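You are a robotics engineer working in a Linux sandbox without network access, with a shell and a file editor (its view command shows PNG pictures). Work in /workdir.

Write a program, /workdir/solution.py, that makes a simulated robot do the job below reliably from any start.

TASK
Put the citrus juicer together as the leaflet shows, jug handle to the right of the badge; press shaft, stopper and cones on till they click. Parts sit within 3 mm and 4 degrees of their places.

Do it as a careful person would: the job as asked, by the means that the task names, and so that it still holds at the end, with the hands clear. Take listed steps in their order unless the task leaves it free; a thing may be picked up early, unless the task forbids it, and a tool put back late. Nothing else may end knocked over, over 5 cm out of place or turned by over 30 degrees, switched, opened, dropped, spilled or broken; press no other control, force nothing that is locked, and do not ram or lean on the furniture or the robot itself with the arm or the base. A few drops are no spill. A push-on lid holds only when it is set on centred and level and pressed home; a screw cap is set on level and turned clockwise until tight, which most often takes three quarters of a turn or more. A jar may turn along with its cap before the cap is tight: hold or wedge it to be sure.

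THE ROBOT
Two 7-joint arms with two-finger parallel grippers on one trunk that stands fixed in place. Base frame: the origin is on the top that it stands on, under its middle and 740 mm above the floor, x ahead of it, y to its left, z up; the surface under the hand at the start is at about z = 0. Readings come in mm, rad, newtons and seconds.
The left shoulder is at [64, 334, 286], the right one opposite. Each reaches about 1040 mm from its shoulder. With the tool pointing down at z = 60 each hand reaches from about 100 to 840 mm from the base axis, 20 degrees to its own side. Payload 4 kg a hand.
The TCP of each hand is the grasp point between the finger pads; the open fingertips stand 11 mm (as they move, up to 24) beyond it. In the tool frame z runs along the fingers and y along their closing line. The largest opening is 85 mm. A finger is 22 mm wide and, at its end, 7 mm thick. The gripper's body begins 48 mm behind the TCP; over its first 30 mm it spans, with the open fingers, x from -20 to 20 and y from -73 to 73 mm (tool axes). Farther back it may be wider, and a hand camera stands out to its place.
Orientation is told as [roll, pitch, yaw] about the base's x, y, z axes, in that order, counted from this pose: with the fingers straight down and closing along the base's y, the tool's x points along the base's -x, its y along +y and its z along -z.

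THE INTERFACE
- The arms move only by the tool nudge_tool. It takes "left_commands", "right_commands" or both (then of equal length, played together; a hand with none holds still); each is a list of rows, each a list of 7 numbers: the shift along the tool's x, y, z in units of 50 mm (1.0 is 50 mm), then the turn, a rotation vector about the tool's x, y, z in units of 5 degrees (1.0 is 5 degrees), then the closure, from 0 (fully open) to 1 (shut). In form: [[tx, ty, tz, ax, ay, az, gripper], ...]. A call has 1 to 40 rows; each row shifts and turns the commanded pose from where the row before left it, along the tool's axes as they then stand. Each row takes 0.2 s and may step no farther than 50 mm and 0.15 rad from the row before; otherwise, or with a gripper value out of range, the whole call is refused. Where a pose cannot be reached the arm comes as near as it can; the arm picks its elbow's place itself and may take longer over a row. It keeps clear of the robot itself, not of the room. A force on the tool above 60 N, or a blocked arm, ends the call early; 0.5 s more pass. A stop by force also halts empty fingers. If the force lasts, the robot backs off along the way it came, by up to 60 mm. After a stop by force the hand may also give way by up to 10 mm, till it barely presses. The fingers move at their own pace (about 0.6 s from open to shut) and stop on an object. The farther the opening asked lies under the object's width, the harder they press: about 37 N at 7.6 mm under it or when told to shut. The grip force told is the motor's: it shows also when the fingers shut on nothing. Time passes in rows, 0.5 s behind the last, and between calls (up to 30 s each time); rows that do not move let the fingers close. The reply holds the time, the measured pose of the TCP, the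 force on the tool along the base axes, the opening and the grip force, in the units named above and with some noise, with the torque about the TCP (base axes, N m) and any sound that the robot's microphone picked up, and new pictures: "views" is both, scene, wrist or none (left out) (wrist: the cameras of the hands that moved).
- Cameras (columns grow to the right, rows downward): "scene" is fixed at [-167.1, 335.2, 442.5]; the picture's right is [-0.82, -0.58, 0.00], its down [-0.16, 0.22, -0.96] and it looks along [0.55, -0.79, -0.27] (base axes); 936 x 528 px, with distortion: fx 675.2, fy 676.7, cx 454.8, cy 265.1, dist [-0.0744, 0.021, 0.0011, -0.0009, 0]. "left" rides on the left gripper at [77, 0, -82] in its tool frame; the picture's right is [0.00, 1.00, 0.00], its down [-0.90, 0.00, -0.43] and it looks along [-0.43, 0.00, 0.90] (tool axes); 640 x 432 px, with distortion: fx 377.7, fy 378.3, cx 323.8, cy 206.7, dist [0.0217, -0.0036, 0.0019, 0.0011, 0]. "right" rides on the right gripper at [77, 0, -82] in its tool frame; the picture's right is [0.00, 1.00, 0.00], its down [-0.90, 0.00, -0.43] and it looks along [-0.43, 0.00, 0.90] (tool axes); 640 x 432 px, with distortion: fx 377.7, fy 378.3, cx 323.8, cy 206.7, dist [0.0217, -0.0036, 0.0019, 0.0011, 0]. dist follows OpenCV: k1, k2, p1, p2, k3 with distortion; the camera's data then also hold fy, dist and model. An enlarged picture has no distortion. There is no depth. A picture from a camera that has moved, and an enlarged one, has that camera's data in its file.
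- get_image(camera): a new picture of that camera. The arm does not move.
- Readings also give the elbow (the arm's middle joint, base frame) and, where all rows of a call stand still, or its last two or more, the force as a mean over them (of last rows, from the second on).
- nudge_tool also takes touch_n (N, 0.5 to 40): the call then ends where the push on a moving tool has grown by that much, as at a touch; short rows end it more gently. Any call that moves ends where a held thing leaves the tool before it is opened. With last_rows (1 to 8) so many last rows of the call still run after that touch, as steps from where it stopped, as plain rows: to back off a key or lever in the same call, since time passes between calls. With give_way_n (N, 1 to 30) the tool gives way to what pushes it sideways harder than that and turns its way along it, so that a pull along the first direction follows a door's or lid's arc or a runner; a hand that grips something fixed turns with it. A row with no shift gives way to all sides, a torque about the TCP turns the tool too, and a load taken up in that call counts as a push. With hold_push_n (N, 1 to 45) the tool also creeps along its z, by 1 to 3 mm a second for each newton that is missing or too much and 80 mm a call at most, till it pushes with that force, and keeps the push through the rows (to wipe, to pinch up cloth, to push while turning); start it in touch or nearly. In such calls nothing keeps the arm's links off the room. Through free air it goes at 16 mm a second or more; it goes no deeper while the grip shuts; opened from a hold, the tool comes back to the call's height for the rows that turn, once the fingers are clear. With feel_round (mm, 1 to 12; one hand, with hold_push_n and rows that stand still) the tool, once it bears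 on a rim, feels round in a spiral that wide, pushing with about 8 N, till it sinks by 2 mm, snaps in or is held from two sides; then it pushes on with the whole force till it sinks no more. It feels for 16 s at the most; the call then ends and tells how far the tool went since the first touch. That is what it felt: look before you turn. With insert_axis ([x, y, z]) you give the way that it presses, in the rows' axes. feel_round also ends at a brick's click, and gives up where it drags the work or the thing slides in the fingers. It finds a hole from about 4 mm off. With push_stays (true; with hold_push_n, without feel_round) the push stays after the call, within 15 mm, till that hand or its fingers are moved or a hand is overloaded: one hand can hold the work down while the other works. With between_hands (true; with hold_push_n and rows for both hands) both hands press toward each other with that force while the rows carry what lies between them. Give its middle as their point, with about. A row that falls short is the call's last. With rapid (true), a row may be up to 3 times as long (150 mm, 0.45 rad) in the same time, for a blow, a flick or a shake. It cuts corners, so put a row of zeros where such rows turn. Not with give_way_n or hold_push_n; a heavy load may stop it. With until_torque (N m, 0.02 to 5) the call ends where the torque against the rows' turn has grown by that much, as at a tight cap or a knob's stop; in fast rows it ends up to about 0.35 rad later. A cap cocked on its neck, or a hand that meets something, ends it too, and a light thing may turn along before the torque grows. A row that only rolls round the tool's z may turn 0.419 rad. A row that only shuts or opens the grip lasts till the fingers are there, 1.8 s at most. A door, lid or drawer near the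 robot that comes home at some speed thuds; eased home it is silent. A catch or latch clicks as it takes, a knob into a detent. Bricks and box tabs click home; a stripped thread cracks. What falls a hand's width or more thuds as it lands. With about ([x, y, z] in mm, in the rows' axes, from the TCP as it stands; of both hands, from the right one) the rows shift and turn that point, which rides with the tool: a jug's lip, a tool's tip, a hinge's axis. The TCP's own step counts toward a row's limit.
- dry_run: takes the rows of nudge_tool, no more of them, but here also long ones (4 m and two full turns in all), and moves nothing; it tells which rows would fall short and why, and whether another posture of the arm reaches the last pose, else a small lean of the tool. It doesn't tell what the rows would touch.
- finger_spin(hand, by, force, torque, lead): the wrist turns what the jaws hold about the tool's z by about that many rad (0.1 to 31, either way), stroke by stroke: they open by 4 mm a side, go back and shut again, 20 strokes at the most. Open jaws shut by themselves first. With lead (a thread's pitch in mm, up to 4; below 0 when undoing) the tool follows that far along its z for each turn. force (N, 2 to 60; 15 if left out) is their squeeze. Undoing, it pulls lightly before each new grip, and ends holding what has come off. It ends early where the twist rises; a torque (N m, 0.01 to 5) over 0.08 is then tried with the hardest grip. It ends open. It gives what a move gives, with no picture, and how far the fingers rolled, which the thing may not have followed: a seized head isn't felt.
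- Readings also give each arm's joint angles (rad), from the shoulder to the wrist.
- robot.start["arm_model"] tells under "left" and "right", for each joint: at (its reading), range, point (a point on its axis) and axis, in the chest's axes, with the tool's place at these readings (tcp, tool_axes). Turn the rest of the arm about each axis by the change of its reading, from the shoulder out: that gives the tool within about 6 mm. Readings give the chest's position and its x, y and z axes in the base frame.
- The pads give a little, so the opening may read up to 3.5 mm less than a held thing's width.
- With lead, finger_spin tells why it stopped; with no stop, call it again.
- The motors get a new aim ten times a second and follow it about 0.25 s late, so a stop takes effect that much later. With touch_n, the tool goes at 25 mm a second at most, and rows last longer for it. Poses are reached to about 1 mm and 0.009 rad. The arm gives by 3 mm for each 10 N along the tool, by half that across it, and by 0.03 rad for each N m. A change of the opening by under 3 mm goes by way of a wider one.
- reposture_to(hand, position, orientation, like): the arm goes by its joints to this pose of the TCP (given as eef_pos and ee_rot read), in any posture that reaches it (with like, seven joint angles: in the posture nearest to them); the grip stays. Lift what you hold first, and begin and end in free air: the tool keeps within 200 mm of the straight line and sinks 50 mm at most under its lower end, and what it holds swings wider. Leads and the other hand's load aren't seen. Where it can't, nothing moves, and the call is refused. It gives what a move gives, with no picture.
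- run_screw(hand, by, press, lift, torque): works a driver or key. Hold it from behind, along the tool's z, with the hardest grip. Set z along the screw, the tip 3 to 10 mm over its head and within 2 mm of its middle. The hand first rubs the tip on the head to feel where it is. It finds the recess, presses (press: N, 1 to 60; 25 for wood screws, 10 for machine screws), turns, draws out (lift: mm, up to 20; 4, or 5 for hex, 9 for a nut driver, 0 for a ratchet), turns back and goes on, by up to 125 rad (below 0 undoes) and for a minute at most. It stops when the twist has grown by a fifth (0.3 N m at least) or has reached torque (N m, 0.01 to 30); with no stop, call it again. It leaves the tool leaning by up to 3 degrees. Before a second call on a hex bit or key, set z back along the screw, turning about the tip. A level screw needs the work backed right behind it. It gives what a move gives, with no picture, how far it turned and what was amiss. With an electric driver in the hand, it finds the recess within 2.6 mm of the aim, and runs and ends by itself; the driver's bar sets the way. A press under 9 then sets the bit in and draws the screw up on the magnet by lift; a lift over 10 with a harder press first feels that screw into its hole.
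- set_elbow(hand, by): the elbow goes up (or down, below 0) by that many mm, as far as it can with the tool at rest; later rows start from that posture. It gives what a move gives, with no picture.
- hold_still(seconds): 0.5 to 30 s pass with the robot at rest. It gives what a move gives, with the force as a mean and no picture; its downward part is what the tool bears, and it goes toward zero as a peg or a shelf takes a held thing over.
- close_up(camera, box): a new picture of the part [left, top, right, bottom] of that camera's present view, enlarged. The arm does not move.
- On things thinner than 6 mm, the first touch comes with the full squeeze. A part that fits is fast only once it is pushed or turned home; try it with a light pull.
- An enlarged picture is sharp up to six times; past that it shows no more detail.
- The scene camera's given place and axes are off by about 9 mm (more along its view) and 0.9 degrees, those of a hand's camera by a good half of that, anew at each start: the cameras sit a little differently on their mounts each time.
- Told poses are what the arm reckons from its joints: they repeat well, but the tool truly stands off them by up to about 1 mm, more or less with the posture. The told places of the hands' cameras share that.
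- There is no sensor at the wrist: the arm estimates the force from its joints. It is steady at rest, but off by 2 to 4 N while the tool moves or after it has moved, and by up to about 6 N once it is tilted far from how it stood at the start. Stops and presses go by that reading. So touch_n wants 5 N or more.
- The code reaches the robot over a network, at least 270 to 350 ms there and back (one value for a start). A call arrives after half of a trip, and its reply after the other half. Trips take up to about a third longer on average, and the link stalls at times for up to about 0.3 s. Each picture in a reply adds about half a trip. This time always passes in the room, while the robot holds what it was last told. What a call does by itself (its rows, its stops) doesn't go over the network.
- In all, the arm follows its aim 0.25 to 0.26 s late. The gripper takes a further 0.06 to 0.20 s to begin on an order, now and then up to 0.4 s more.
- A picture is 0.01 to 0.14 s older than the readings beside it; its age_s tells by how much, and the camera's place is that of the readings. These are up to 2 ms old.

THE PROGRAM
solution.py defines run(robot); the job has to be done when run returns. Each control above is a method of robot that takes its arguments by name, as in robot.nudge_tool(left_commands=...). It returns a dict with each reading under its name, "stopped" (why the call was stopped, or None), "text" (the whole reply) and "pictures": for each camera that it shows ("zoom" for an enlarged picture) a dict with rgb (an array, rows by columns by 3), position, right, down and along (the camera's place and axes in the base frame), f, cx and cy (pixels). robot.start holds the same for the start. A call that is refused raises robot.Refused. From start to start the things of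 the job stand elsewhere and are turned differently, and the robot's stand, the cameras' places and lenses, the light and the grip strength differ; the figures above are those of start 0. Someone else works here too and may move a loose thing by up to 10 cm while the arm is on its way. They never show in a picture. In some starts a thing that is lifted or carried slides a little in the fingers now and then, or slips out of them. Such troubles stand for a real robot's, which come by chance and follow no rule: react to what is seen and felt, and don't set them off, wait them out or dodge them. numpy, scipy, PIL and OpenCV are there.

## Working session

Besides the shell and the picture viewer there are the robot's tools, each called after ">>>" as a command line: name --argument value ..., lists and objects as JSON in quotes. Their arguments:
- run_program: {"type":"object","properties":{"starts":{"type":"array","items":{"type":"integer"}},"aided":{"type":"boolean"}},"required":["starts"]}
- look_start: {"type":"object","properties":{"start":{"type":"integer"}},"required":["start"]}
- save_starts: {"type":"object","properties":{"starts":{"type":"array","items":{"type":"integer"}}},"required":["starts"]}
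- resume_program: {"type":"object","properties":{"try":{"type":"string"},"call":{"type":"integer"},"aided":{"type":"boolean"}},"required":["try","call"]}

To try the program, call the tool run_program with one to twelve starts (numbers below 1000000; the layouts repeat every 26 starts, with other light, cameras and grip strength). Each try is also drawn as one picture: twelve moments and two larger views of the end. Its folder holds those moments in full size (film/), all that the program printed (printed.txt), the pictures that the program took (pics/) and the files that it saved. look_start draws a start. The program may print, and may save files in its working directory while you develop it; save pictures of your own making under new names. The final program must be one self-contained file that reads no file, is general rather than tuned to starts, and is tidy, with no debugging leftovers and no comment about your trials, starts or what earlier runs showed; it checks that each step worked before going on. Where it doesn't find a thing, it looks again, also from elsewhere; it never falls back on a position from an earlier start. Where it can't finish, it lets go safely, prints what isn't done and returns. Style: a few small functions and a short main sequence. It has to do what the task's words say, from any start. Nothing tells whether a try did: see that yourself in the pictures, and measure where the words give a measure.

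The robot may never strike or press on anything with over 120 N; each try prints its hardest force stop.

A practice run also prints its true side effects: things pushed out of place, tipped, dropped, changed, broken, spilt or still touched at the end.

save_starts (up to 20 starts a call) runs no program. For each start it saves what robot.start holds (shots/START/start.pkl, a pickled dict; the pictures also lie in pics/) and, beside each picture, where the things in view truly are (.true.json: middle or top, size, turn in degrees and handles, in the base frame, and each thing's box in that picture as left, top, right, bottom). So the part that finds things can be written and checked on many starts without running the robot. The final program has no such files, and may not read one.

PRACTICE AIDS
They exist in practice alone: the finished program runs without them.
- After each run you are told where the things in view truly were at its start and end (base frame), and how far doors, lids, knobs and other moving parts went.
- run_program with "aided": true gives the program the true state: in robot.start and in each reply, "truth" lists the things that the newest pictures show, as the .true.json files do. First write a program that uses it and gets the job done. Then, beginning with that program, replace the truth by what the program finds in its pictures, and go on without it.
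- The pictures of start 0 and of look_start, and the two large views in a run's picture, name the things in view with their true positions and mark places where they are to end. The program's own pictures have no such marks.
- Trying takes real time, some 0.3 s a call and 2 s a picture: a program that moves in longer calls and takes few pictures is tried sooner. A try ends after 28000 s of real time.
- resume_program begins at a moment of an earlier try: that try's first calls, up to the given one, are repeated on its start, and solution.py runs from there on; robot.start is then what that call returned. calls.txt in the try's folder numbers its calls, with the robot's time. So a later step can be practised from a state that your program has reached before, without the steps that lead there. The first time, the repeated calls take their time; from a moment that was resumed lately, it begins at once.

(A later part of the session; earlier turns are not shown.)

>>> run_program --starts '[43,89,90,91,92,93,94,95,96,99,100,109]' --aided true

```text
start 43: the program ran to its end; ended at 917 s after 412 calls; force stops 0; side effects: none; picture: runs/063_start43/film.png
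truly, at the start (base frame, mm): juicer base middle [215.0, 40.0, 35.0], turned -90.0 degrees; fine juice sieve middle [45.0, 167.0, 14.0], turned -105.0 degrees; pulp strainer middle [254.0, 305.0, 17.0], turned -82.0 degrees; pulp wiper middle [335.0, 46.0, 8.0], turned 87.0 degrees; dust cover middle [356.0, -154.0, 37.0], turned -89.0 degrees; drive shaft middle [390.0, 16.0, 52.0], turned -175.0 degrees; small reamer cone middle [401.0, 404.0, 20.0], turned 25.0 degrees; large reamer cone middle [383.0, -334.0, 27.0], turned -29.0 degrees; juicer leaflet middle [533.0, 56.0, 133.0], turned -91.0 degrees; press spindle middle [225.0, 535.0, 31.0], turned -90.0 degrees; spindle holder middle [225.0, 535.0, 15.0], turned -90.0 degrees; three-armed plate middle [327.0, 685.0, 9.0], turned -90.0 degrees
truly, at the end (base frame, mm): juicer base middle [215.0, 40.0, 35.0], turned -90.0 degrees; juice jug middle [215.0, 34.0, 97.0], turned -90.0 degrees; fine juice sieve middle [45.0, 167.0, 14.0], turned -105.0 degrees; pulp strainer middle [254.0, 305.0, 17.0], turned -82.0 degrees; pulp wiper middle [335.0, 46.0, 8.0], turned 87.0 degrees; dust cover middle [356.0, -154.0, 37.0], turned -89.0 degrees; drive shaft middle [215.0, 40.0, 114.0], turned -130.0 degrees; spout stopper middle [87.0, 10.0, 11.0], turned -168.0 degrees; small reamer cone middle [401.0, 404.0, 20.0], turned 25.0 degrees; large reamer cone middle [383.0, -334.0, 27.0], turned -29.0 degrees; press spindle middle [225.0, 535.0, 31.0], turned -90.0 degrees; spindle holder middle [225.0, 535.0, 15.0], turned -90.0 degrees
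#116 Setback: the juice jug has slid askew in the fingers
#174 Setback: the spout stopper is not where it was
#226 Setback: the spout stopper is not where it was
#275 Setback: the spout stopper is not where it was
#324 Setback: the spout stopper is not where it was
#359 Setback: the spout stopper is not where it was
#408 Setback: the spout stopper is not where it was
#408 Giving up: too many setbacks. Not done: spout stopper, fine juice sieve, pulp strainer, pulp wiper, small reamer cone, large reamer cone, dust cover
#412 BAD ['stopper 203.2 0 0', 'sieve 243.0 0 0']

start 89: the program ran to its end; ended at 873 s after 401 calls; force stops 0; side effects: none; picture: runs/063_start89/film.png
truly, at the start (base frame, mm): juicer base middle [309.0, -164.0, 35.0], turned -89.0 degrees; juice jug middle [322.0, -566.0, 35.0], turned -7.0 degrees; fine juice sieve middle [181.0, 12.0, 14.0], turned 52.0 degrees; pulp strainer middle [442.0, 56.0, 17.0], turned -108.0 degrees; pulp wiper middle [488.0, -213.0, 8.0], turned 107.0 degrees; dust cover middle [305.0, -391.0, 37.0], turned 151.0 degrees; drive shaft middle [329.0, 115.0, 52.0], turned 9.0 degrees; spout stopper middle [463.0, -385.0, 11.0], turned 68.0 degrees; small reamer cone middle [406.0, 195.0, 20.0], turned 41.0 degrees; large reamer cone middle [561.0, -489.0, 27.0], turned 9.0 degrees; press spindle middle [325.0, 335.0, 31.0], turned -90.0 degrees; spindle holder middle [325.0, 335.0, 15.0], turned -90.0 degrees; juicer leaflet middle [630.0, -174.0, 133.0], turned -90.0 degrees; wooden leg middle [300.0, 420.0, 30.0], turned -90.0 degrees; thumb nut middle [235.0, 415.0, 7.0], turned -90.0 degrees
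truly, at the end (base frame, mm): juicer base middle [309.0, -164.0, 35.0], turned -89.0 degrees; juice jug middle [310.0, -169.0, 97.0], turned -90.0 degrees; fine juice sieve middle [309.0, -163.0, 133.0], turned 23.0 degrees; pulp strainer middle [310.0, -163.0, 144.0], turned -106.0 degrees; pulp wiper middle [309.0, -164.0, 138.0], turned -89.0 degrees; dust cover middle [310.0, -162.0, 191.0], turned -163.0 degrees; drive shaft middle [309.0, -164.0, 114.0], turned 38.0 degrees; spout stopper middle [309.0, -86.0, 127.0], turned 126.0 degrees; small reamer cone middle [309.0, -164.0, 167.0], turned -2.0 degrees; large reamer cone middle [309.0, -164.0, 177.0], turned 54.0 degrees; wooden leg middle [300.0, 480.0, 30.0], turned -90.0 degrees
#172 Setback: the fine juice sieve is not where it was
#278 Setback: the small reamer cone is not where it was
#401 ALL GOOD []

start 90: the program ran to its end; ended at 828 s after 398 calls; force stops 0; side effects: none; picture: runs/063_start90/film.png
truly, at the start (base frame, mm): juicer base middle [207.0, -546.0, 35.0], turned -176.0 degrees; juice jug middle [210.0, -804.0, 35.0], turned 52.0 degrees; fine juice sieve middle [290.0, -374.0, 14.0], turned 5.0 degrees; pulp strainer middle [446.0, -333.0, 17.0], turned -82.0 degrees; pulp wiper middle [455.0, -500.0, 8.0], turned -105.0 degrees; dust cover middle [423.0, -784.0, 37.0], turned -112.0 degrees; drive shaft middle [341.0, -624.0, 52.0], turned 148.0 degrees; spout stopper middle [474.0, -655.0, 11.0], turned 10.0 degrees; small reamer cone middle [277.0, -241.0, 20.0], turned -140.0 degrees; large reamer cone middle [252.0, -1009.0, 27.0], turned -32.0 degrees; juicer leaflet middle [634.0, -569.0, 133.0], turned -90.0 degrees; press spindle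 middle [325.0, -65.0, 31.0], turned -90.0 degrees; spindle holder middle [325.0, -65.0, 15.0], turned -90.0 degrees; wooden leg middle [300.0, 20.0, 30.0], turned -90.0 degrees; three-armed plate middle [427.0, 85.0, 9.0], turned -90.0 degrees; thumb nut middle [235.0, 15.0, 7.0], turned -90.0 degrees
truly, at the end (base frame, mm): juicer base middle [207.0, -546.0, 35.0], turned -176.0 degrees; juice jug middle [201.0, -545.0, 97.0], turned -177.0 degrees; fine juice sieve middle [207.0, -545.0, 133.0], turned -43.0 degrees; pulp strainer middle [206.0, -546.0, 144.0], turned -94.0 degrees; pulp wiper middle [207.0, -546.0, 138.0], turned -176.0 degrees; dust cover middle [205.0, -546.0, 191.0], turned -59.0 degrees; spout stopper middle [284.0, -541.0, 127.0], turned -48.0 degrees; small reamer cone middle [207.0, -546.0, 167.0], turned 147.0 degrees; large reamer cone middle [207.0, -546.0, 177.0], turned -34.0 degrees; pasta die middle [255.0, 555.0, 9.0], turned -90.0 degrees
#109 ['heard: thud'] juice jug
#109 Setback: the hand has met something or lost its load
#398 ALL GOOD []

start 91: the program ran to its end; ended at 1424 s after 642 calls; force stops 0; side effects: none; picture: runs/063_start91/film.png
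truly, at the start (base frame, mm): juicer base middle [272.0, 48.0, 35.0], turned -76.0 degrees; juice jug middle [201.0, -145.0, 35.0], turned 160.0 degrees; fine juice sieve middle [245.0, 269.0, 14.0], turned 105.0 degrees; pulp strainer middle [432.0, 271.0, 17.0], turned -85.0 degrees; pulp wiper middle [466.0, 60.0, 8.0], turned 52.0 degrees; dust cover middle [406.0, -222.0, 37.0], turned -78.0 degrees; drive shaft middle [412.0, 145.0, 52.0], turned 159.0 degrees; spout stopper middle [478.0, -25.0, 11.0], turned 144.0 degrees; small reamer cone middle [364.0, 401.0, 20.0], turned 67.0 degrees; large reamer cone middle [402.0, -385.0, 27.0], turned -166.0 degrees; press spindle middle [325.0, 535.0, 31.0], turned -90.0 degrees; spindle holder middle [325.0, 535.0, 15.0], turned -90.0 degrees; three-armed plate middle [427.0, 685.0, 9.0], turned -90.0 degrees; wooden leg middle [300.0, 620.0, 30.0], turned -90.0 degrees; juicer leaflet middle [629.0, 40.0, 133.0], turned -90.0 degrees; wooden leg middle [300.0, 680.0, 30.0], turned -90.0 degrees
truly, at the end (base frame, mm): juicer base middle [272.0, 48.0, 35.0], turned -76.0 degrees; juice jug middle [274.0, 41.0, 97.0], turned -75.0 degrees; fine juice sieve middle [272.0, 47.0, 133.0], turned -50.0 degrees; pulp strainer middle [272.0, 47.0, 144.0], turned -25.0 degrees; pulp wiper middle [273.0, 48.0, 138.0], turned 103.0 degrees; dust cover middle [272.0, 47.0, 191.0], turned -62.0 degrees; drive shaft middle [272.0, 48.0, 114.0], turned 156.0 degrees; spout stopper middle [252.0, 121.0, 127.0], turned 130.0 degrees; small reamer cone middle [272.0, 48.0, 167.0], turned 65.0 degrees; large reamer cone middle [272.0, 48.0, 177.0], turned -128.0 degrees; wooden leg middle [300.0, 620.0, 30.0], turned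 -90.0 degrees; press spindle middle [325.0, 535.0, 31.0], turned -90.0 degrees; wooden leg middle [300.0, 680.0, 30.0], turned -90.0 degrees; thumb nut middle [235.0, 615.0, 7.0], turned -90.0 degrees; thumb nut middle [235.0, 680.0, 7.0], turned -90.0 degrees; wooden leg middle [300.0, 740.0, 30.0], turned -90.0 degrees
#57 Setback: the hand has met something or lost its load
#370 ['heard: pop'] pulp strainer
#595 ['heard: thud'] dust cover
#595 Setback: the hand has met something or lost its load
#642 ALL GOOD []

start 92: the program ran to its end; ended at 769 s after 368 calls; force stops 0; side effects: none; picture: runs/063_start92/film.png
truly, at the start (base frame, mm): juicer base middle [277.0, -510.0, 35.0], turned 3.0 degrees; juice jug middle [108.0, -701.0, 35.0], turned 79.0 degrees; fine juice sieve middle [249.0, -117.0, 14.0], turned -95.0 degrees; pulp strainer middle [349.0, -317.0, 17.0], turned -174.0 degrees; pulp wiper middle [420.0, -473.0, 8.0], turned -165.0 degrees; dust cover middle [437.0, -631.0, 37.0], turned -93.0 degrees; drive shaft middle [463.0, -309.0, 52.0], turned -64.0 degrees; spout stopper middle [244.0, -384.0, 11.0], turned 167.0 degrees; small reamer cone middle [377.0, -138.0, 20.0], turned -33.0 degrees; large reamer cone middle [469.0, -752.0, 27.0], turned -87.0 degrees; spindle holder middle [325.0, 35.0, 15.0], turned -90.0 degrees; juicer leaflet middle [633.0, -431.0, 133.0], turned -90.0 degrees; three-armed plate middle [427.0, 185.0, 9.0], turned -90.0 degrees; wooden leg middle [300.0, 180.0, 30.0], turned -90.0 degrees
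truly, at the end (base frame, mm): juicer base middle [277.0, -510.0, 35.0], turned 3.0 degrees; juice jug middle [283.0, -510.0, 97.0], turned 3.0 degrees; fine juice sieve middle [276.0, -509.0, 133.0], turned -138.0 degrees; pulp strainer middle [277.0, -509.0, 144.0], turned 174.0 degrees; pulp wiper middle [277.0, -509.0, 138.0], turned -178.0 degrees; dust cover middle [277.0, -509.0, 191.0], turned -75.0 degrees; drive shaft middle [277.0, -510.0, 114.0], turned -75.0 degrees; spout stopper middle [200.0, -514.0, 127.0], turned 93.0 degrees; small reamer cone middle [277.0, -510.0, 167.0], turned -29.0 degrees; large reamer cone middle [277.0, -510.0, 177.0], turned -25.0 degrees
#368 ALL GOOD []

start 93: the program ran to its end; ended at 1099 s after 488 calls; force stops 0; side effects: none; picture: runs/063_start93/film.png
truly, at the start (base frame, mm): juicer base middle [313.0, 41.0, 35.0], turned -91.0 degrees; juice jug middle [192.0, -151.0, 35.0], turned -40.0 degrees; fine juice sieve middle [139.0, 184.0, 14.0], turned -158.0 degrees; pulp strainer middle [450.0, 197.0, 17.0], turned -82.0 degrees; pulp wiper middle [291.0, 174.0, 8.0], turned 38.0 degrees; dust cover middle [402.0, -118.0, 37.0], turned -84.0 degrees; drive shaft middle [434.0, 48.0, 52.0], turned -101.0 degrees; spout stopper middle [476.0, -241.0, 11.0], turned -80.0 degrees; small reamer cone middle [407.0, 339.0, 20.0], turned 135.0 degrees; large reamer cone middle [418.0, -308.0, 27.0], turned -161.0 degrees; press spindle middle [325.0, 535.0, 31.0], turned -90.0 degrees; juicer leaflet middle [632.0, 32.0, 133.0], turned -90.0 degrees; spindle holder middle [325.0, 535.0, 15.0], turned -90.0 degrees; wooden leg middle [300.0, 620.0, 30.0], turned -90.0 degrees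; wooden leg middle [300.0, 680.0, 30.0], turned -90.0 degrees; three-armed plate middle [427.0, 685.0, 9.0], turned -90.0 degrees
truly, at the end (base frame, mm): juicer base middle [313.0, 41.0, 35.0], turned -91.0 degrees; juice jug middle [313.0, 35.0, 97.0], turned -90.0 degrees; fine juice sieve middle [312.0, 41.0, 133.0], turned 171.0 degrees; pulp strainer middle [313.0, 42.0, 144.0], turned -57.0 degrees; pulp wiper middle [314.0, 40.0, 138.0], turned 90.0 degrees; dust cover middle [312.0, 42.0, 191.0], turned -37.0 degrees; drive shaft middle [313.0, 41.0, 114.0], turned -73.0 degrees; spout stopper middle [313.0, 118.0, 127.0], turned 72.0 degrees; small reamer cone middle [313.0, 41.0, 167.0], turned 51.0 degrees; large reamer cone middle [313.0, 41.0, 177.0], turned -118.0 degrees; press spindle middle [325.0, 535.0, 31.0], turned -90.0 degrees; thumb nut middle [235.0, 615.0, 7.0], turned -90.0 degrees
#151 Setback: the hand has met something or lost its load
#182 ['heard: thud'] spout stopper
#182 Setback: the hand has met something or lost its load
#488 ALL GOOD []

start 94: the program ran to its end; ended at 2425 s after 994 calls; force stops 1, the hardest at 75 N; side effects: none; picture: runs/063_start94/film.png
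truly, at the start (base frame, mm): juicer base middle [175.0, -13.0, 35.0], turned -115.0 degrees; juice jug middle [208.0, -310.0, 35.0], turned -88.0 degrees; fine juice sieve middle [181.0, 210.0, 14.0], turned 17.0 degrees; pulp strainer middle [345.0, 209.0, 17.0], turned -86.0 degrees; pulp wiper middle [365.0, 80.0, 8.0], turned -93.0 degrees; dust cover middle [360.0, -215.0, 37.0], turned -90.0 degrees; drive shaft middle [351.0, -34.0, 52.0], turned -116.0 degrees; spout stopper middle [203.0, -177.0, 11.0], turned 137.0 degrees; small reamer cone middle [314.0, 362.0, 20.0], turned 67.0 degrees; large reamer cone middle [310.0, -460.0, 27.0], turned -23.0 degrees; juicer leaflet middle [538.0, -29.0, 133.0], turned -91.0 degrees; spindle holder middle [225.0, 485.0, 15.0], turned -90.0 degrees; three-armed plate middle [327.0, 635.0, 9.0], turned -90.0 degrees; wooden leg middle [200.0, 690.0, 30.0], turned -90.0 degrees; pasta press leaflet middle [529.0, 820.0, 133.0], turned -90.0 degrees; thumb nut middle [135.0, 630.0, 7.0], turned -90.0 degrees
truly, at the end (base frame, mm): juicer base middle [175.0, -13.0, 35.0], turned -115.0 degrees; juice jug middle [299.0, 24.0, 35.0], turned -114.0 degrees; fine juice sieve middle [301.0, 29.0, 71.0], turned 88.0 degrees; pulp strainer middle [301.0, 30.0, 82.0], turned -36.0 degrees; pulp wiper middle [301.0, 29.0, 76.0], turned -116.0 degrees; dust cover middle [360.0, -215.0, 37.0], turned -90.0 degrees; drive shaft middle [301.0, 29.0, 52.0], turned -155.0 degrees; spout stopper middle [333.0, 99.0, 65.0], turned -60.0 degrees; small reamer cone middle [301.0, 29.0, 105.0], turned -1.0 degrees; large reamer cone middle [310.0, -460.0, 27.0], turned -23.0 degrees; wooden leg middle [200.0, 630.0, 30.0],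 turned -90.0 degrees; wooden leg middle [200.0, 570.0, 30.0], turned -90.0 degrees; press spindle middle [225.0, 485.0, 31.0], turned -90.0 degrees; spindle holder middle [225.0, 485.0, 15.0], turned -90.0 degrees; three-armed plate middle [327.0, 635.0, 9.0], turned -90.0 degrees
#67 Setback: the hand has met something or lost its load
#177 Setback: the hand has met something or lost its load
#216 Setback: the hand has met something or lost its load
#321 Setback: the spout stopper is nowhere to be seen
#389 Setback: the spout stopper is nowhere to be seen
#460 Setback: the fine juice sieve is not where it was
#493 Setback: the hand has met something or lost its load
#532 Setback: the fine juice sieve does not go home
#687 ['heard: snap, pop'] small reamer cone
#718 Setback: the small reamer cone is nowhere to be seen
#774 Setback: the badge is nowhere to be seen
#827 Setback: the badge is nowhere to be seen
#878 Setback: the badge is nowhere to be seen
#934 Setback: the badge is nowhere to be seen
#990 Setback: the badge is nowhere to be seen
#990 Giving up: too many setbacks. Not done: small reamer cone, large reamer cone, dust cover
#994 BAD ['shaft 146.6 0 0', 'jug 147.0 1 0']

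start 95: the program ran to its end; ended at 806 s after 350 calls; force stops 0; side effects: none; picture: runs/063_start95/film.png
truly, at the start (base frame, mm): juicer base middle [215.0, 40.0, 35.0], turned -90.0 degrees; juice jug middle [169.0, -158.0, 35.0], turned -127.0 degrees; fine juice sieve middle [45.0, 167.0, 14.0], turned -105.0 degrees; pulp strainer middle [254.0, 305.0, 17.0], turned -82.0 degrees; pulp wiper middle [335.0, 46.0, 8.0], turned 87.0 degrees; dust cover middle [356.0, -154.0, 37.0], turned -89.0 degrees; drive shaft middle [390.0, 16.0, 52.0], turned -175.0 degrees; small reamer cone middle [401.0, 404.0, 20.0], turned 25.0 degrees; large reamer cone middle [383.0, -334.0, 27.0], turned -29.0 degrees; juicer leaflet middle [533.0, 56.0, 133.0], turned -91.0 degrees; press spindle middle [225.0, 535.0, 31.0], turned -90.0 degrees; spindle holder middle [225.0, 535.0, 15.0], turned -90.0 degrees; three-armed plate middle [327.0, 685.0, 9.0], turned -90.0 degrees
truly, at the end (base frame, mm): juicer base middle [215.0, 40.0, 35.0], turned -90.0 degrees; juice jug middle [215.0, 33.0, 97.0], turned -89.0 degrees; fine juice sieve middle [45.0, 167.0, 14.0], turned -105.0 degrees; pulp strainer middle [254.0, 305.0, 17.0], turned -82.0 degrees; pulp wiper middle [335.0, 46.0, 8.0], turned 87.0 degrees; dust cover middle [356.0, -154.0, 37.0], turned -89.0 degrees; drive shaft middle [215.0, 40.0, 114.0], turned -130.0 degrees; spout stopper middle [87.0, 10.0, 11.0], turned -168.0 degrees; small reamer cone middle [401.0, 404.0, 20.0], turned 25.0 degrees; large reamer cone middle [383.0, -334.0, 27.0], turned -29.0 degrees; press spindle middle [225.0, 535.0, 31.0], turned -90.0 degrees; spindle holder middle [225.0, 535.0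, 15.0], turned -90.0 degrees
#140 Setback: the spout stopper is not where it was
#178 Setback: the spout stopper is not where it was
#213 Setback: the spout stopper is not where it was
#262 Setback: the spout stopper is not where it was
#297 Setback: the spout stopper is not where it was
#346 Setback: the spout stopper is not where it was
#346 Giving up: too many setbacks. Not done: spout stopper, fine juice sieve, pulp strainer, pulp wiper, small reamer cone, large reamer cone, dust cover
#350 BAD ['stopper 203.2 0 0', 'sieve 243.0 0 0']

start 96: the program ran to its end; ended at 958 s after 444 calls; force stops 0; side effects: none; picture: runs/063_start96/film.png
truly, at the start (base frame, mm): juicer base middle [230.0, 94.0, 35.0], turned -102.0 degrees; juice jug middle [192.0, -137.0, 35.0], turned -156.0 degrees; fine juice sieve middle [253.0, 325.0, 14.0], turned -174.0 degrees; pulp strainer middle [401.0, 312.0, 17.0], turned -91.0 degrees; pulp wiper middle [403.0, 38.0, 8.0], turned -82.0 degrees; dust cover middle [392.0, -95.0, 37.0], turned -86.0 degrees; spout stopper middle [384.0, 174.0, 11.0], turned 148.0 degrees; small reamer cone middle [354.0, 463.0, 20.0], turned -31.0 degrees; large reamer cone middle [308.0, -284.0, 27.0], turned 65.0 degrees; juicer leaflet middle [579.0, 90.0, 133.0], turned -90.0 degrees; press spindle middle [275.0, 585.0, 31.0], turned -90.0 degrees; spindle holder middle [275.0, 585.0, 15.0], turned -90.0 degrees; wooden leg middle [250.0, 670.0, 30.0], turned -90.0 degrees
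truly, at the end (base frame, mm): juicer base middle [230.0, 94.0, 35.0], turned -102.0 degrees; juice jug middle [229.0, 88.0, 97.0], turned -101.0 degrees; fine juice sieve middle [229.0, 94.0, 133.0], turned -171.0 degrees; pulp strainer middle [230.0, 95.0, 144.0], turned -28.0 degrees; pulp wiper middle [230.0, 94.0, 138.0], turned -101.0 degrees; dust cover middle [229.0, 95.0, 191.0], turned -35.0 degrees; drive shaft middle [230.0, 94.0, 114.0], turned -150.0 degrees; spout stopper middle [245.0, 169.0, 127.0], turned 167.0 degrees; small reamer cone middle [230.0, 94.0, 167.0], turned -133.0 degrees; large reamer cone middle [230.0, 94.0, 177.0], turned 113.0 degrees; press spindle middle [275.0, 585.0, 31.0], turned -90.0 degrees; spindle holder middle [275.0, 585.0, 15.0], turned -90.0 degrees
#284 Setback: the small reamer cone is not where it was
#393 Setback: the hand has met something or lost its load
#444 ALL GOOD []

start 99: the program ran to its end; ended at 882 s after 388 calls; force stops 0; side effects: none; picture: runs/063_start99/film.png
truly, at the start (base frame, mm): juicer base middle [210.0, -245.0, 35.0], turned -40.0 degrees; juice jug middle [319.0, -437.0, 35.0], turned 119.0 degrees; fine juice sieve middle [92.0, -117.0, 14.0], turned 150.0 degrees; pulp strainer middle [233.0, 229.0, 17.0], turned -109.0 degrees; pulp wiper middle [344.0, -111.0, 8.0], turned 114.0 degrees; dust cover middle [492.0, -251.0, 37.0], turned -70.0 degrees; drive shaft middle [260.0, 6.0, 52.0], turned 95.0 degrees; spout stopper middle [359.0, -303.0, 11.0], turned 101.0 degrees; small reamer cone middle [113.0, 132.0, 20.0], turned 78.0 degrees; large reamer cone middle [599.0, -342.0, 27.0], turned 94.0 degrees; juicer leaflet middle [487.0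, 49.0, 133.0], turned -45.0 degrees
truly, at the end (base frame, mm): juicer base middle [210.0, -245.0, 35.0], turned -40.0 degrees; juice jug middle [215.0, -249.0, 97.0], turned -40.0 degrees; fine juice sieve middle [210.0, -244.0, 133.0], turned -144.0 degrees; pulp strainer middle [210.0, -244.0, 144.0], turned 150.0 degrees; pulp wiper middle [210.0, -245.0, 138.0], turned -41.0 degrees; dust cover middle [210.0, -244.0, 191.0], turned -19.0 degrees; drive shaft middle [210.0, -245.0, 114.0], turned 116.0 degrees; spout stopper middle [151.0, -195.0, 127.0], turned -132.0 degrees; small reamer cone middle [210.0, -245.0, 167.0], turned 84.0 degrees; large reamer cone middle [210.0, -245.0, 177.0], turned 115.0 degrees; juicer leaflet middle [487.0, 49.0, 133.0], turned -45.0 degrees
#388 ALL GOOD []

start 100: the program ran to its end; ended at 904 s after 438 calls; force stops 0; side effects: none; picture: runs/063_start100/film.png
truly, at the start (base frame, mm): juicer base middle [266.0, -168.0, 35.0], turned 111.0 degrees; juice jug middle [280.0, -420.0, 35.0], turned 112.0 degrees; fine juice sieve middle [261.0, 45.0, 14.0], turned 170.0 degrees; pulp strainer middle [434.0, 64.0, 17.0], turned -90.0 degrees; pulp wiper middle [405.0, -75.0, 8.0], turned 105.0 degrees; dust cover middle [460.0, -365.0, 37.0], turned -90.0 degrees; drive shaft middle [462.0, 180.0, 52.0], turned 169.0 degrees; spout stopper middle [494.0, -170.0, 11.0], turned 137.0 degrees; small reamer cone middle [311.0, 174.0, 20.0], turned -149.0 degrees; large reamer cone middle [318.0, -593.0, 27.0], turned 126.0 degrees; press spindle middle [325.0, 335.0, 31.0], turned -90.0 degrees; juicer leaflet middle [634.0, -130.0, 133.0], turned -91.0 degrees; spindle holder middle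 [325.0, 335.0, 15.0], turned -90.0 degrees; three-armed plate middle [427.0, 485.0, 9.0], turned -90.0 degrees
truly, at the end (base frame, mm): juicer base middle [266.0, -168.0, 35.0], turned 111.0 degrees; juice jug middle [264.0, -162.0, 97.0], turned 110.0 degrees; fine juice sieve middle [267.0, -168.0, 133.0], turned 160.0 degrees; pulp strainer middle [268.0, -168.0, 144.0], turned -115.0 degrees; pulp wiper middle [266.0, -167.0, 138.0], turned 110.0 degrees; dust cover middle [268.0, -168.0, 191.0], turned -25.0 degrees; drive shaft middle [266.0, -168.0, 114.0], turned -172.0 degrees; spout stopper middle [293.0, -240.0, 127.0], turned 128.0 degrees; small reamer cone middle [266.0, -168.0, 167.0], turned -145.0 degrees; large reamer cone middle [266.0, -168.0, 177.0], turned -93.0 degrees
#128 Setback: the spout stopper is not where it was
#293 ['heard: pop'] pulp wiper
#438 ALL GOOD []

start 109: the program ran to its end; ended at 782 s after 371 calls; force stops 0; side effects: none; picture: runs/063_start109/film.png
truly, at the start (base frame, mm): juicer base middle [268.0, -689.0, 35.0], turned -95.0 degrees; juice jug middle [154.0, -948.0, 35.0], turned 109.0 degrees; fine juice sieve middle [297.0, -517.0, 14.0], turned -96.0 degrees; pulp strainer middle [466.0, -409.0, 17.0], turned -133.0 degrees; pulp wiper middle [493.0, -684.0, 8.0], turned -87.0 degrees; dust cover middle [399.0, -911.0, 37.0], turned -117.0 degrees; drive shaft middle [409.0, -608.0, 52.0], turned 169.0 degrees; spout stopper middle [387.0, -790.0, 11.0], turned 156.0 degrees; small reamer cone middle [209.0, -394.0, 20.0], turned 116.0 degrees; large reamer cone middle [301.0, -1166.0, 27.0], turned -69.0 degrees; wooden leg middle [300.0, -60.0, 30.0], turned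 -90.0 degrees; wooden leg middle [300.0, -120.0, 30.0], turned -90.0 degrees; wooden leg middle [300.0, -180.0, 30.0], turned -90.0 degrees; three-armed plate middle [427.0, -115.0, 9.0], turned -90.0 degrees; press spindle middle [325.0, -265.0, 31.0], turned -90.0 degrees; thumb nut middle [235.0, -120.0, 7.0], turned -90.0 degrees
truly, at the end (base frame, mm): juicer base middle [268.0, -689.0, 35.0], turned -95.0 degrees; juice jug middle [268.0, -695.0, 97.0], turned -95.0 degrees; fine juice sieve middle [268.0, -688.0, 133.0], turned -26.0 degrees; pulp strainer middle [267.0, -688.0, 144.0], turned 163.0 degrees; pulp wiper middle [267.0, -689.0, 138.0], turned -94.0 degrees; dust cover middle [267.0, -688.0, 191.0], turned -91.0 degrees; drive shaft middle [268.0, -689.0, 114.0], turned 150.0 degrees; spout stopper middle [274.0, -613.0, 127.0], turned 121.0 degrees; small reamer cone middle [268.0, -689.0, 167.0], turned 81.0 degrees; large reamer cone middle [268.0, -689.0, 177.0], turned -57.0 degrees
#371 ALL GOOD []
```

```bash
cd /workdir; wc -l src/*.py; cat src/g_job.py
```

```text
   93 src/a_head.py
  160 src/b_shapes.py
  283 src/c_vision.py
  156 src/d_arm.py
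  133 src/e_bench.py
  193 src/f_find.py
  398 src/g_job.py
 1416 total
# ---------------------------------------------------------------- handling the parts

HOVER = 18              # how far over the juicer a part is lined up
FINGER_CORNER = 17      # how high the middle of a leaning finger's end has to stay over the table
SAG = 0.6               # how far the foot of a part that is held by its rim swings toward the fingers
ATTEMPTS = 6


def grasps(part, place, arm, tilts):
    """Ways to take the part, as (tilt, pose of the tool in the part's frame)."""
    outward = arm.bearing(place) - heading(place[:, 0])
    for tilt, yaw in product(tilts, outward + np.arange(0, 360, 10)):
        if part is not WIPER or abs(wrapped(yaw, 180)) < 39:
            height = part.tips + 11 * np.abs(turn(y=tilt)[2, :3]).sum()
            yield tilt, turn(z=yaw) @ shift(0, part.rim, height) @ DOWN @ turn(y=tilt) @ shift(z=11 - fingertips(part.width))


def is_from_above(grasp):
    return lean_of(grasp) > 110


def rest_for(part, grasp):
    """The pose in which the part can be put down with this grasp: upright, or else on its side."""
    return shift() if is_from_above(grasp) else part.shape.lying(part.falls[0]) @ turn(z=-heading(grasp[:, 2]))


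def righting_grasps(part, place):
    """Ways to take a part that has tipped over, as (cost, pose of the tool in the part's frame).
    At best the hand leans halfway toward the side that is to come up."""
    inverted, top = lean_of(place) > 150, part.shape.top
    waists = [top - FINGER_CORNER] if inverted else (42, 66, 90) if part is SHAFT else [max(FINGER_CORNER, 0.4 * top)]
    for waist, spin, lean, yaw in product(waists, range(0, 360, 30) if inverted else [heading(-place[2])], range(36, 130, 6), (0, 180)):
        lift = max(FINGER_CORNER - moved(part.shape.lying(90) if inverted else place, (0, 0, waist))[2], 0)
        grasp = (turn(z=spin) @ shift(-lift, 0, waist) @ turn(y=-lean - 90 * inverted) @ turn(z=yaw) @ DOWN
                 @ shift(z=11 - fingertips(part.width)))
        hand = balls(rest_for(part, grasp) @ grasp, hand_balls(part.width + 12))
        if (hand[:, 2] > hand[:, 5]).all():
            yield min(abs(lean - 48), 30), grasp


def approach(part, tool):
    """The poses from which the hand looks at the part, hovers over it and grips it."""
    depth = part.shape.top - part.tips
    return [tool @ shift(z=-depth - back) for back in (130, 15, -depth)]


def fingers_clear(shape, tool, width):
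    """Whether the fingers keep off the shape while they hold something this wide and let it go."""
    across = width / 2 + np.arange(0, 15, 1.5)
    points = grid(span(13, 2), np.r_[-across, across], np.arange(1.5, -50, -3))
    points[points[:, 2] < -33, 0] *= 1.6
    return not any(solid.holds(moved(tool @ shift(z=fingertips(width)), points)).any() for solid in shape.solids)


def seat_for(bench, part, arm, hold):
    """The pose on the juicer, in its frame, to which the arm best brings the part when it holds it like this; or None."""
    juicer = bench.places[bench.juicer]
    seats = [shift(*part.seat) @ turn(z=yaw) for yaw in np.arange(0, 360, part.period or 15)]
    options = [(0, arm, [shift(z=rise) @ juicer @ seat @ inv(hold) for rise in (part.entry + HOVER, 0)], seat) for seat in seats]
    return next((seat for *_, seat in bench.ranked(options, 85, [bench.juicer, part])
                 if fingers_clear(bench.juicer.shape, seat @ inv(hold), part.width)), None)


def free_places(bench, part, arms):
    """Open places on the table that one of these arms reaches with ease, the nearest first."""
    places = [shift(*spot) for spot in moved(bench.leaflet, grid(np.arange(bench.front + 120, 0, 30), span(360, 30)))]
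    things, footprint = bench.things([part]), np.array([[0, 0, 30, part.shape.radius, 30, 0]])
    places = [place for place in places if any(290 < arm.distance(place) < 640 for arm in arms)
              and gap_between(footprint + np.r_[place[:3, 3], 0, 0, 0], things) > 35]
    return sorted(places, key=lambda place: norm((place - bench.places.get(part, bench.arm.pose))[:2, 3]))


def set_down_poses(bench, part, arm, hold, arms):
    """Where the arm can put the part, held like this, on the table for one of these arms: upright if the hold allows."""
    grasp, rest = inv(hold), rest_for(part, inv(hold))
    for place in free_places(bench, part, arms):
        poses = [place @ turn(z=arm.bearing(place) + yaw - heading((rest @ grasp)[:, 1])) @ rest for yaw in range(0, 360, 30)]
        options = [(0, arm, approach(part, pose @ grasp)[1:] + [shift(z=40) @ pose @ grasp], pose) for pose in poses]
        yield from (pose for *_, pose in bench.ranked(options, part.width + 12, [part]))


def pickups(bench, part, place, arms, tilts, least=-4):
    """The (arm, grasp) by which the part can well be taken from the place, the best first."""
    options = [(1.5 * abs(tilt), arm, approach(part, place @ grasp), grasp) for arm in arms
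               for tilt, grasp in (righting_grasps(part, place) if is_fallen(place) else grasps(part, place, arm, tilts))]
    ways = bench.ranked(options, part.width + 12, [part], least)
    return [(arm, grasp) for cost, arm, _, grasp in ways if cost < ways[0][0] + 60]


def direct_way(bench, part, ways):
    """The first (arm, grasp) that takes the part straight onto the juicer, or None."""
    return next(((arm, grasp) for arm, grasp in ways if seat_for(bench, part, arm, inv(grasp)) is not None), None)


def plan(bench, part):
    """The arm and the grasp for the part; and a place on the table, if it has to be taken anew from there."""
    place, tilts = bench.places[part], span(part.lean, 12)
    arms = [arm for arm in bench.arms if arm in bench.calibrated or calibration_choices(bench, arm)]
    ways = pickups(bench, part, place, arms, tilts) or pickups(bench, part, place, arms, tilts, least=-14)
    if not is_fallen(place) and (way := direct_way(bench, part, ways)):
        return *way, None
    fitters = [arm for arm in arms
               if any(seat_for(bench, part, arm, inv(grasp)) is not None for _, grasp in grasps(part, shift(), arm, [0]))]
    for arm, grasp in sorted(ways, key=lambda way: not is_from_above(way[1])):
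        for stopover in islice(set_down_poses(bench, part, arm, inv(grasp), fitters), 0, 600, 19):
            onward = pickups(bench, part, stopover, arms, [0])
            if any(is_from_above(way[1]) for way in onward) if is_fallen(stopover) else direct_way(bench, part, onward):
                return arm, grasp, stopover
    raise Setback(f"the {part.name} is out of reach")


def height_of(part, pose):
    return moved(pose, part.shape.hull)[:, 2].min()


def is_held(arm, part):
    return arm.closure == 1 and max(part.width - 5, 1) < arm.opening < part.width + 3


def pick(bench, part, arm, grasp):
    bench.go(arm, approach(part, bench.places[part] @ grasp)[0])
    bench.touched.add(part)
    measure(bench, part, play=13, least=0.35)
    arm.grip(part.width + 12)
    arm.slide(approach(part, bench.places[part] @ grasp)[1], step=5, touch_n=10)
    measure(bench, part, play=3.5, least=0)
    if not arm.slide(bench.places[part] @ grasp, step=3, touch_n=8):
        raise Setback(f"the fingers do not get round the {part.name}")
    arm.grip(0)
    if not is_held(arm, part):
        raise Setback(f"the fingers missed the {part.name}")
    view = measure(bench, part, least=0, shifts=moved(turn(z=yaw_of(arm.pose)), grid(span(1.5, 0.75), span(7.5, 0.75))))
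    arm.load, arm.hold = part, shift(y=SAG * bool(part.rim)) @ inv(view.tool) @ bench.places[part]
    arm.sighted = sight_load(arm, view)
    lift(bench, arm)


def lift(bench, arm):
    """Lifts the load straight up; or, where something hangs over a leaning hand, back the way the hand came."""
    def room(pose):
        halfway = arm.aim @ nudged(change_between(arm.aim, pose) / 2)
        return min(bench.route_clearance(arm, [halfway, pose, arm.raised(pose, 300)]), 12)

    poses = [arm.raised(arm.aim, arm.aim[2, 3] + 40)] + [arm.aim @ shift(z=-back) for back in (70, 140)]
    arm.slide(max((pose for pose in poses if arm.posture(pose) is not None), key=room, default=poses[0]), step=10)


def sight_load(arm, view, slide=0):
    """The pose of the held part in the tool frame, as far as one picture tells it. It may have slid down this far."""
    shape, pose, shifts = arm.load.shape.core, view.tool @ arm.hold, grid([0], [0], np.arange(-slide, 0.1, 0.5))
    pose = shift(*shifts[(edge_match(view, shape, pose, shifts) + 0.01 * shifts[:, 2]).argmax()]) @ pose
    return inv(view.tool) @ fit(view, shape, pose, view.tool @ shift(z=15), (2, 1, 2, 3, 3, 3))[0]


def check_hold(arm):
    """Allows for how the part has sunk in the fingers. Tells whether it is still upright and in line."""
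    part = arm.load
    if not is_held(arm, part):
        raise Setback(f"the {part.name} has slipped out")
    change = change_between(arm.sighted, sight_load(arm, arm.zoom(part.shape, arm.pose @ arm.hold, 14), 14))
    slide = shift(z=change[2] * (abs(change[2]) > 1.5))
    arm.hold, arm.sighted = arm.hold @ slide, arm.sighted @ slide
    return norm(change[:2]) < 1.5 and norm(change[3:5]) * min(part.shape.core.radius, 60) < 160


def release(bench, arm):
    part = arm.load
    arm.grip(part.width + 12)
    arm.load = None
    if part not in bench.fitted:
        bench.places[part] = arm.pose @ arm.hold
    arm.slide(approach(part, arm.aim)[1], step=10)
    arm.grip(85)


def set_down(bench, arm, place):
    tool = place @ inv(arm.hold)
    bench.go(arm, shift(z=25) @ tool)
    check_hold(arm)
    arm.lower(shift(z=-8) @ tool)
    part = arm.load
    release(bench, arm)
    bench.places[part] = place


def sight_seat(bench, part, arm, grasp):
    """Measures the part's seat with the empty hand, from the very pose in which the hand will bring the part."""
    seat = seat_for(bench, part, arm, inv(grasp))
    bench.go(arm, shift(z=part.entry + HOVER) @ bench.places[bench.juicer] @ seat @ grasp)
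    measure(bench, bench.juicer, play=4)
    juicer = bench.places[bench.juicer]
    view, below = arm.zoom(part.shape.core, juicer @ seat, 20), juicer @ shift(*part.onto.seat)
    found = swivel(view, JUG.shape, below) if part is STOPPER else below
    found = fit(view, part.onto.shape, found, below, SIDEWAYS, [(bench.juicer.shape, juicer)] * (part is not STOPPER))[0]
    return found @ inv(below) @ juicer @ seat


def feel_in(arm, place):
    """Lowers the held part to the place; where it catches on a rim, tries a little to each side. Tells whether it got in."""
    for radius, angle in [(0, 0), *product([0.9], range(0, 360, 60)), *product([1.8], range(30, 360, 60))]:
        tool = shift(*moved(turn(z=angle), (radius, 0, 0))) @ place @ inv(arm.hold)
        arm.slide(shift(z=arm.aim[2, 3] - tool[2, 3]) @ tool)
        arm.lower(tool)
        in_line = check_hold(arm)
        if is_near(arm.pose @ arm.hold, shift(z=-2) @ place, 4, 1.5):
            return True
        if not in_line:
            break
        arm.slide(shift(z=4) @ arm.aim)
    return False


def insert(bench, arm, seat):
    """Lowers the held part onto its seat. One that clicks is let go just short of it, so that it centres itself."""
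    part = arm.load
    bench.go(arm, shift(z=part.entry + HOVER) @ seat @ inv(arm.hold))
    if not check_hold(arm):
        raise Setback(f"the {part.name} has slid askew in the fingers")
    if part.clicks:
        measure(bench, bench.juicer, play=4)
    arm.slide(shift(z=part.entry + 5) @ seat @ inv(arm.hold), step=1, touch_n=7)
    if not feel_in(arm, shift(z=part.short) @ seat) or not (part.clicks or arm.lower(shift(z=-9) @ arm.aim)):
        raise Setback(f"the {part.name} does not go home")
    release(bench, arm)


def press(bench, part):
    """Dabs on top of the part with the shut fingers, a little deeper each time, till it clicks.
    Fingers that bear on it for longer or harder than that drag the shaft out of its catch."""
    top = shift(*part.seat) @ shift(z=part.shape.top + fingertips(0))
    tools = [bench.places[bench.juicer] @ tool for tool in (top @ turn(z=yaw) @ DOWN for yaw in range(0, 360, 15))
             if fingers_clear(bench.juicer.shape, shift(z=3) @ tool, 0)]
    options = [(0, arm, [shift(z=15) @ tool, tool]) for arm in bench.calibrated for tool in tools]
    for _, arm, (above, on) in bench.ranked(options, 0, [bench.juicer])[:1]:
        arm.grip(0)
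        bench.go(arm, above)
        measure(bench, bench.juicer, play=4)
        snaps = arm.snaps
        arm.slide(shift(z=5) @ on, step=3)
        for stroke in np.arange(3, 9, 0.2):
            if arm.snaps == snaps:
                arm.dab(stroke)
        arm.slide(above, step=5)
        arm.grip(85)


def open_catches(bench):
    return sum(part.clicks for part in bench.fitted) - sum(arm.snaps - arm.pops for arm in bench.arms)


def press_home(bench):
    """Presses until a click has been heard for each catch, also for one that has sprung open again."""
    for part in 2 * [bench.fitted[-1], SHAFT, STOPPER]:
        if part.clicks and part in bench.fitted and open_catches(bench) > bench.lost_catches:
            press(bench, part)
    if SMALL_CONE in bench.fitted:
        bench.lost_catches = open_catches(bench)
    elif open_catches(bench) > 0:
        raise Setback("a catch does not click")


def inspect(bench, part):
    """Looks at the juicer. Gives the angle by which the part is turned on its seat, or None if it does not sit there."""
    place, seat = bench.places[bench.juicer], bench.seat(part)
    whole, others = bench.juicer.shape.topped(part.shape, shift(*part.seat)), [(bench.juicer.shape.core, place)]
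    view = bench.look_at(moved(place, (*part.seat[:2], whole.top)), 200, bench.calibrated)
    found = facing([view], part, seat)[0] if part.period and part not in bench.fitted else seat
    view = bench.arm.zoom(whole, place, 10)
    found = swivel(view, part.shape, found) if part.period else seat
    found, agreement = fit(view, part.shape, found, seat, (2, 2, 1.5, 0.7, 0.7, 0), others)
    if agreement > 0.52 and (np.abs(found - seat)[:3, 3] < (3, 3, 5)).all() and lean_of(found) < 3.5:
        return wrapped(yaw_of(found) - yaw_of(seat), part.period or 360)


def seize(bench, part):
    """Grips the part on the juicer."""
    place = bench.seat(part)
    options = [(0, arm, approach(part, place @ grasp), grasp) for arm in bench.calibrated for _, grasp in grasps(part, place, arm, [0])
               if fingers_clear(bench.juicer.shape, shift(*part.seat) @ grasp, part.width + 1)]
    for _, arm, (_, above, around), grasp in bench.ranked(options, 85, [bench.juicer, part])[:1]:
        bench.go(arm, shift(z=min(part.entry, 50)) @ above)
        arm.grip(part.width + 14)
        arm.lower(around)
        arm.grip(part.width - 7)
        if arm.opening > part.width - 5:
            arm.grip(0)
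        if is_held(arm, part):
            arm.load, arm.hold, arm.sighted = part, inv(grasp), inv(grasp)
            return arm
    raise Setback(f"the fingers do not find the {part.name} on the juicer")


def true_up(bench, part):
    """Turns the part on its seat until it points the right way."""
    for leeway in (1.3, 1.3, 2.5, 2.5) if part is JUG else (3, 3, 3):
        angle, seat = inspect(bench, part), bench.seat(part)
        if angle is None or abs(angle) < leeway:
            return
        arm = seize(bench, part)
        arm.slide(seat @ turn(z=-angle) @ inv(seat) @ arm.aim)
        release(bench, arm)
    raise Setback(f"the {part.name} does not turn to its place")


def secure(bench, part):
    """Makes sure that all catches are closed, and that the part is turned as it should be; so the jug after its stopper."""
    press_home(bench)
    if part.period or part is STOPPER:
        true_up(bench, JUG if part is STOPPER else part)
        press_home(bench)


def bring(bench, part):
    """Takes the part onto the juicer, or to a stopover on the table if it has to be taken anew from there."""
    arm, grasp, stopover = plan(bench, part)
    if arm not in bench.calibrated:
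        calibrate(bench, arm)
    if stopover is None:
        seat = sight_seat(bench, part, arm, grasp)
        pick(bench, part, arm, grasp)
        insert(bench, arm, seat)
    else:
        pick(bench, part, arm, grasp)
        set_down(bench, arm, stopover)


def add_part(bench, part):
    """Does what the part's whereabouts call for, until it is in its place."""
    for _ in range(8):
        on_table = part in bench.places and height_of(part, bench.places[part]) < 3
        if part in bench.fitted:
            return secure(bench, part)
        if not on_table and inspect(bench, part) is not None:
            bench.note_fitted(part)
        elif on_table and part not in bench.touched or hunt(bench, part):
            bring(bench, part)
        elif part in bench.places and norm((bench.places[part] - bench.seat(part))[:2, 3]) < 15:
            seize(bench, part)
            free_hand(bench)
        else:
            raise Setback(f"the {part.name} is nowhere to be seen")
    raise Setback(f"the {part.name} does not stay in its place")


def free_hand(bench):
    """Stands what the hand holds on the table, and backs off."""
    arm, part = bench.arm, bench.arm.load
    if part and is_held(arm, part):
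        if norm((arm.pose @ arm.hold - bench.seat(part))[:2, 3]) < 20:
            arm.slide(shift(z=part.seat[2] + part.entry + HOVER - (arm.pose @ arm.hold)[2, 3]) @ arm.aim, step=3, touch_n=10)
        with suppress(Setback, StopIteration):
            return set_down(bench, arm, next(set_down_poses(bench, part, arm, arm.hold, [arm])))
    if part and is_held(arm, part):
        arm.lower(shift(z=-8 - height_of(part, arm.pose @ arm.hold)) @ arm.aim)
    if part:
        return release(bench, arm)
    arm.grip(min(arm.opening + 12, 85))
    if arm.posture(arm.aim @ shift(z=-40)) is not None:
        arm.slide(arm.aim @ shift(z=-40))
    arm.grip(85)


def persist(bench, step, *things):
    """Tries the step; after a setback anew, with an empty hand and a new look at the juicer."""
    for attempt in range(ATTEMPTS):
        try:
            if attempt:
                free_hand(bench)
                if bench.calibrated and step is not find_juicer:
                    find_juicer(bench)
            return step(bench, *things)
        except Setback as why:
            print("Setback:", why)
    raise Setback("too many setbacks")


def withdraw(bench):
    """Takes the hands clear, empty."""
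    try:
        free_hand(bench)
        bench.go(bench.arm, bench.arm.home)
    except Setback as why:
        print("The hand could not be taken clear:", why)


def run(robot):
    bench, to_do = Bench(robot), list(STEPS)
    try:
        survey(bench)
        for part in STEPS:
            persist(bench, add_part, part)
            to_do.remove(part)
    except Setback as why:
        print(f"Giving up: {why}. Not done:", ", ".join(part.name for part in to_do))
    if bench.lost_catches > 0:
        print("Not done: a catch is open and does not click when pressed.")
    if bench.leaflet is not None:
        withdraw(bench)
```

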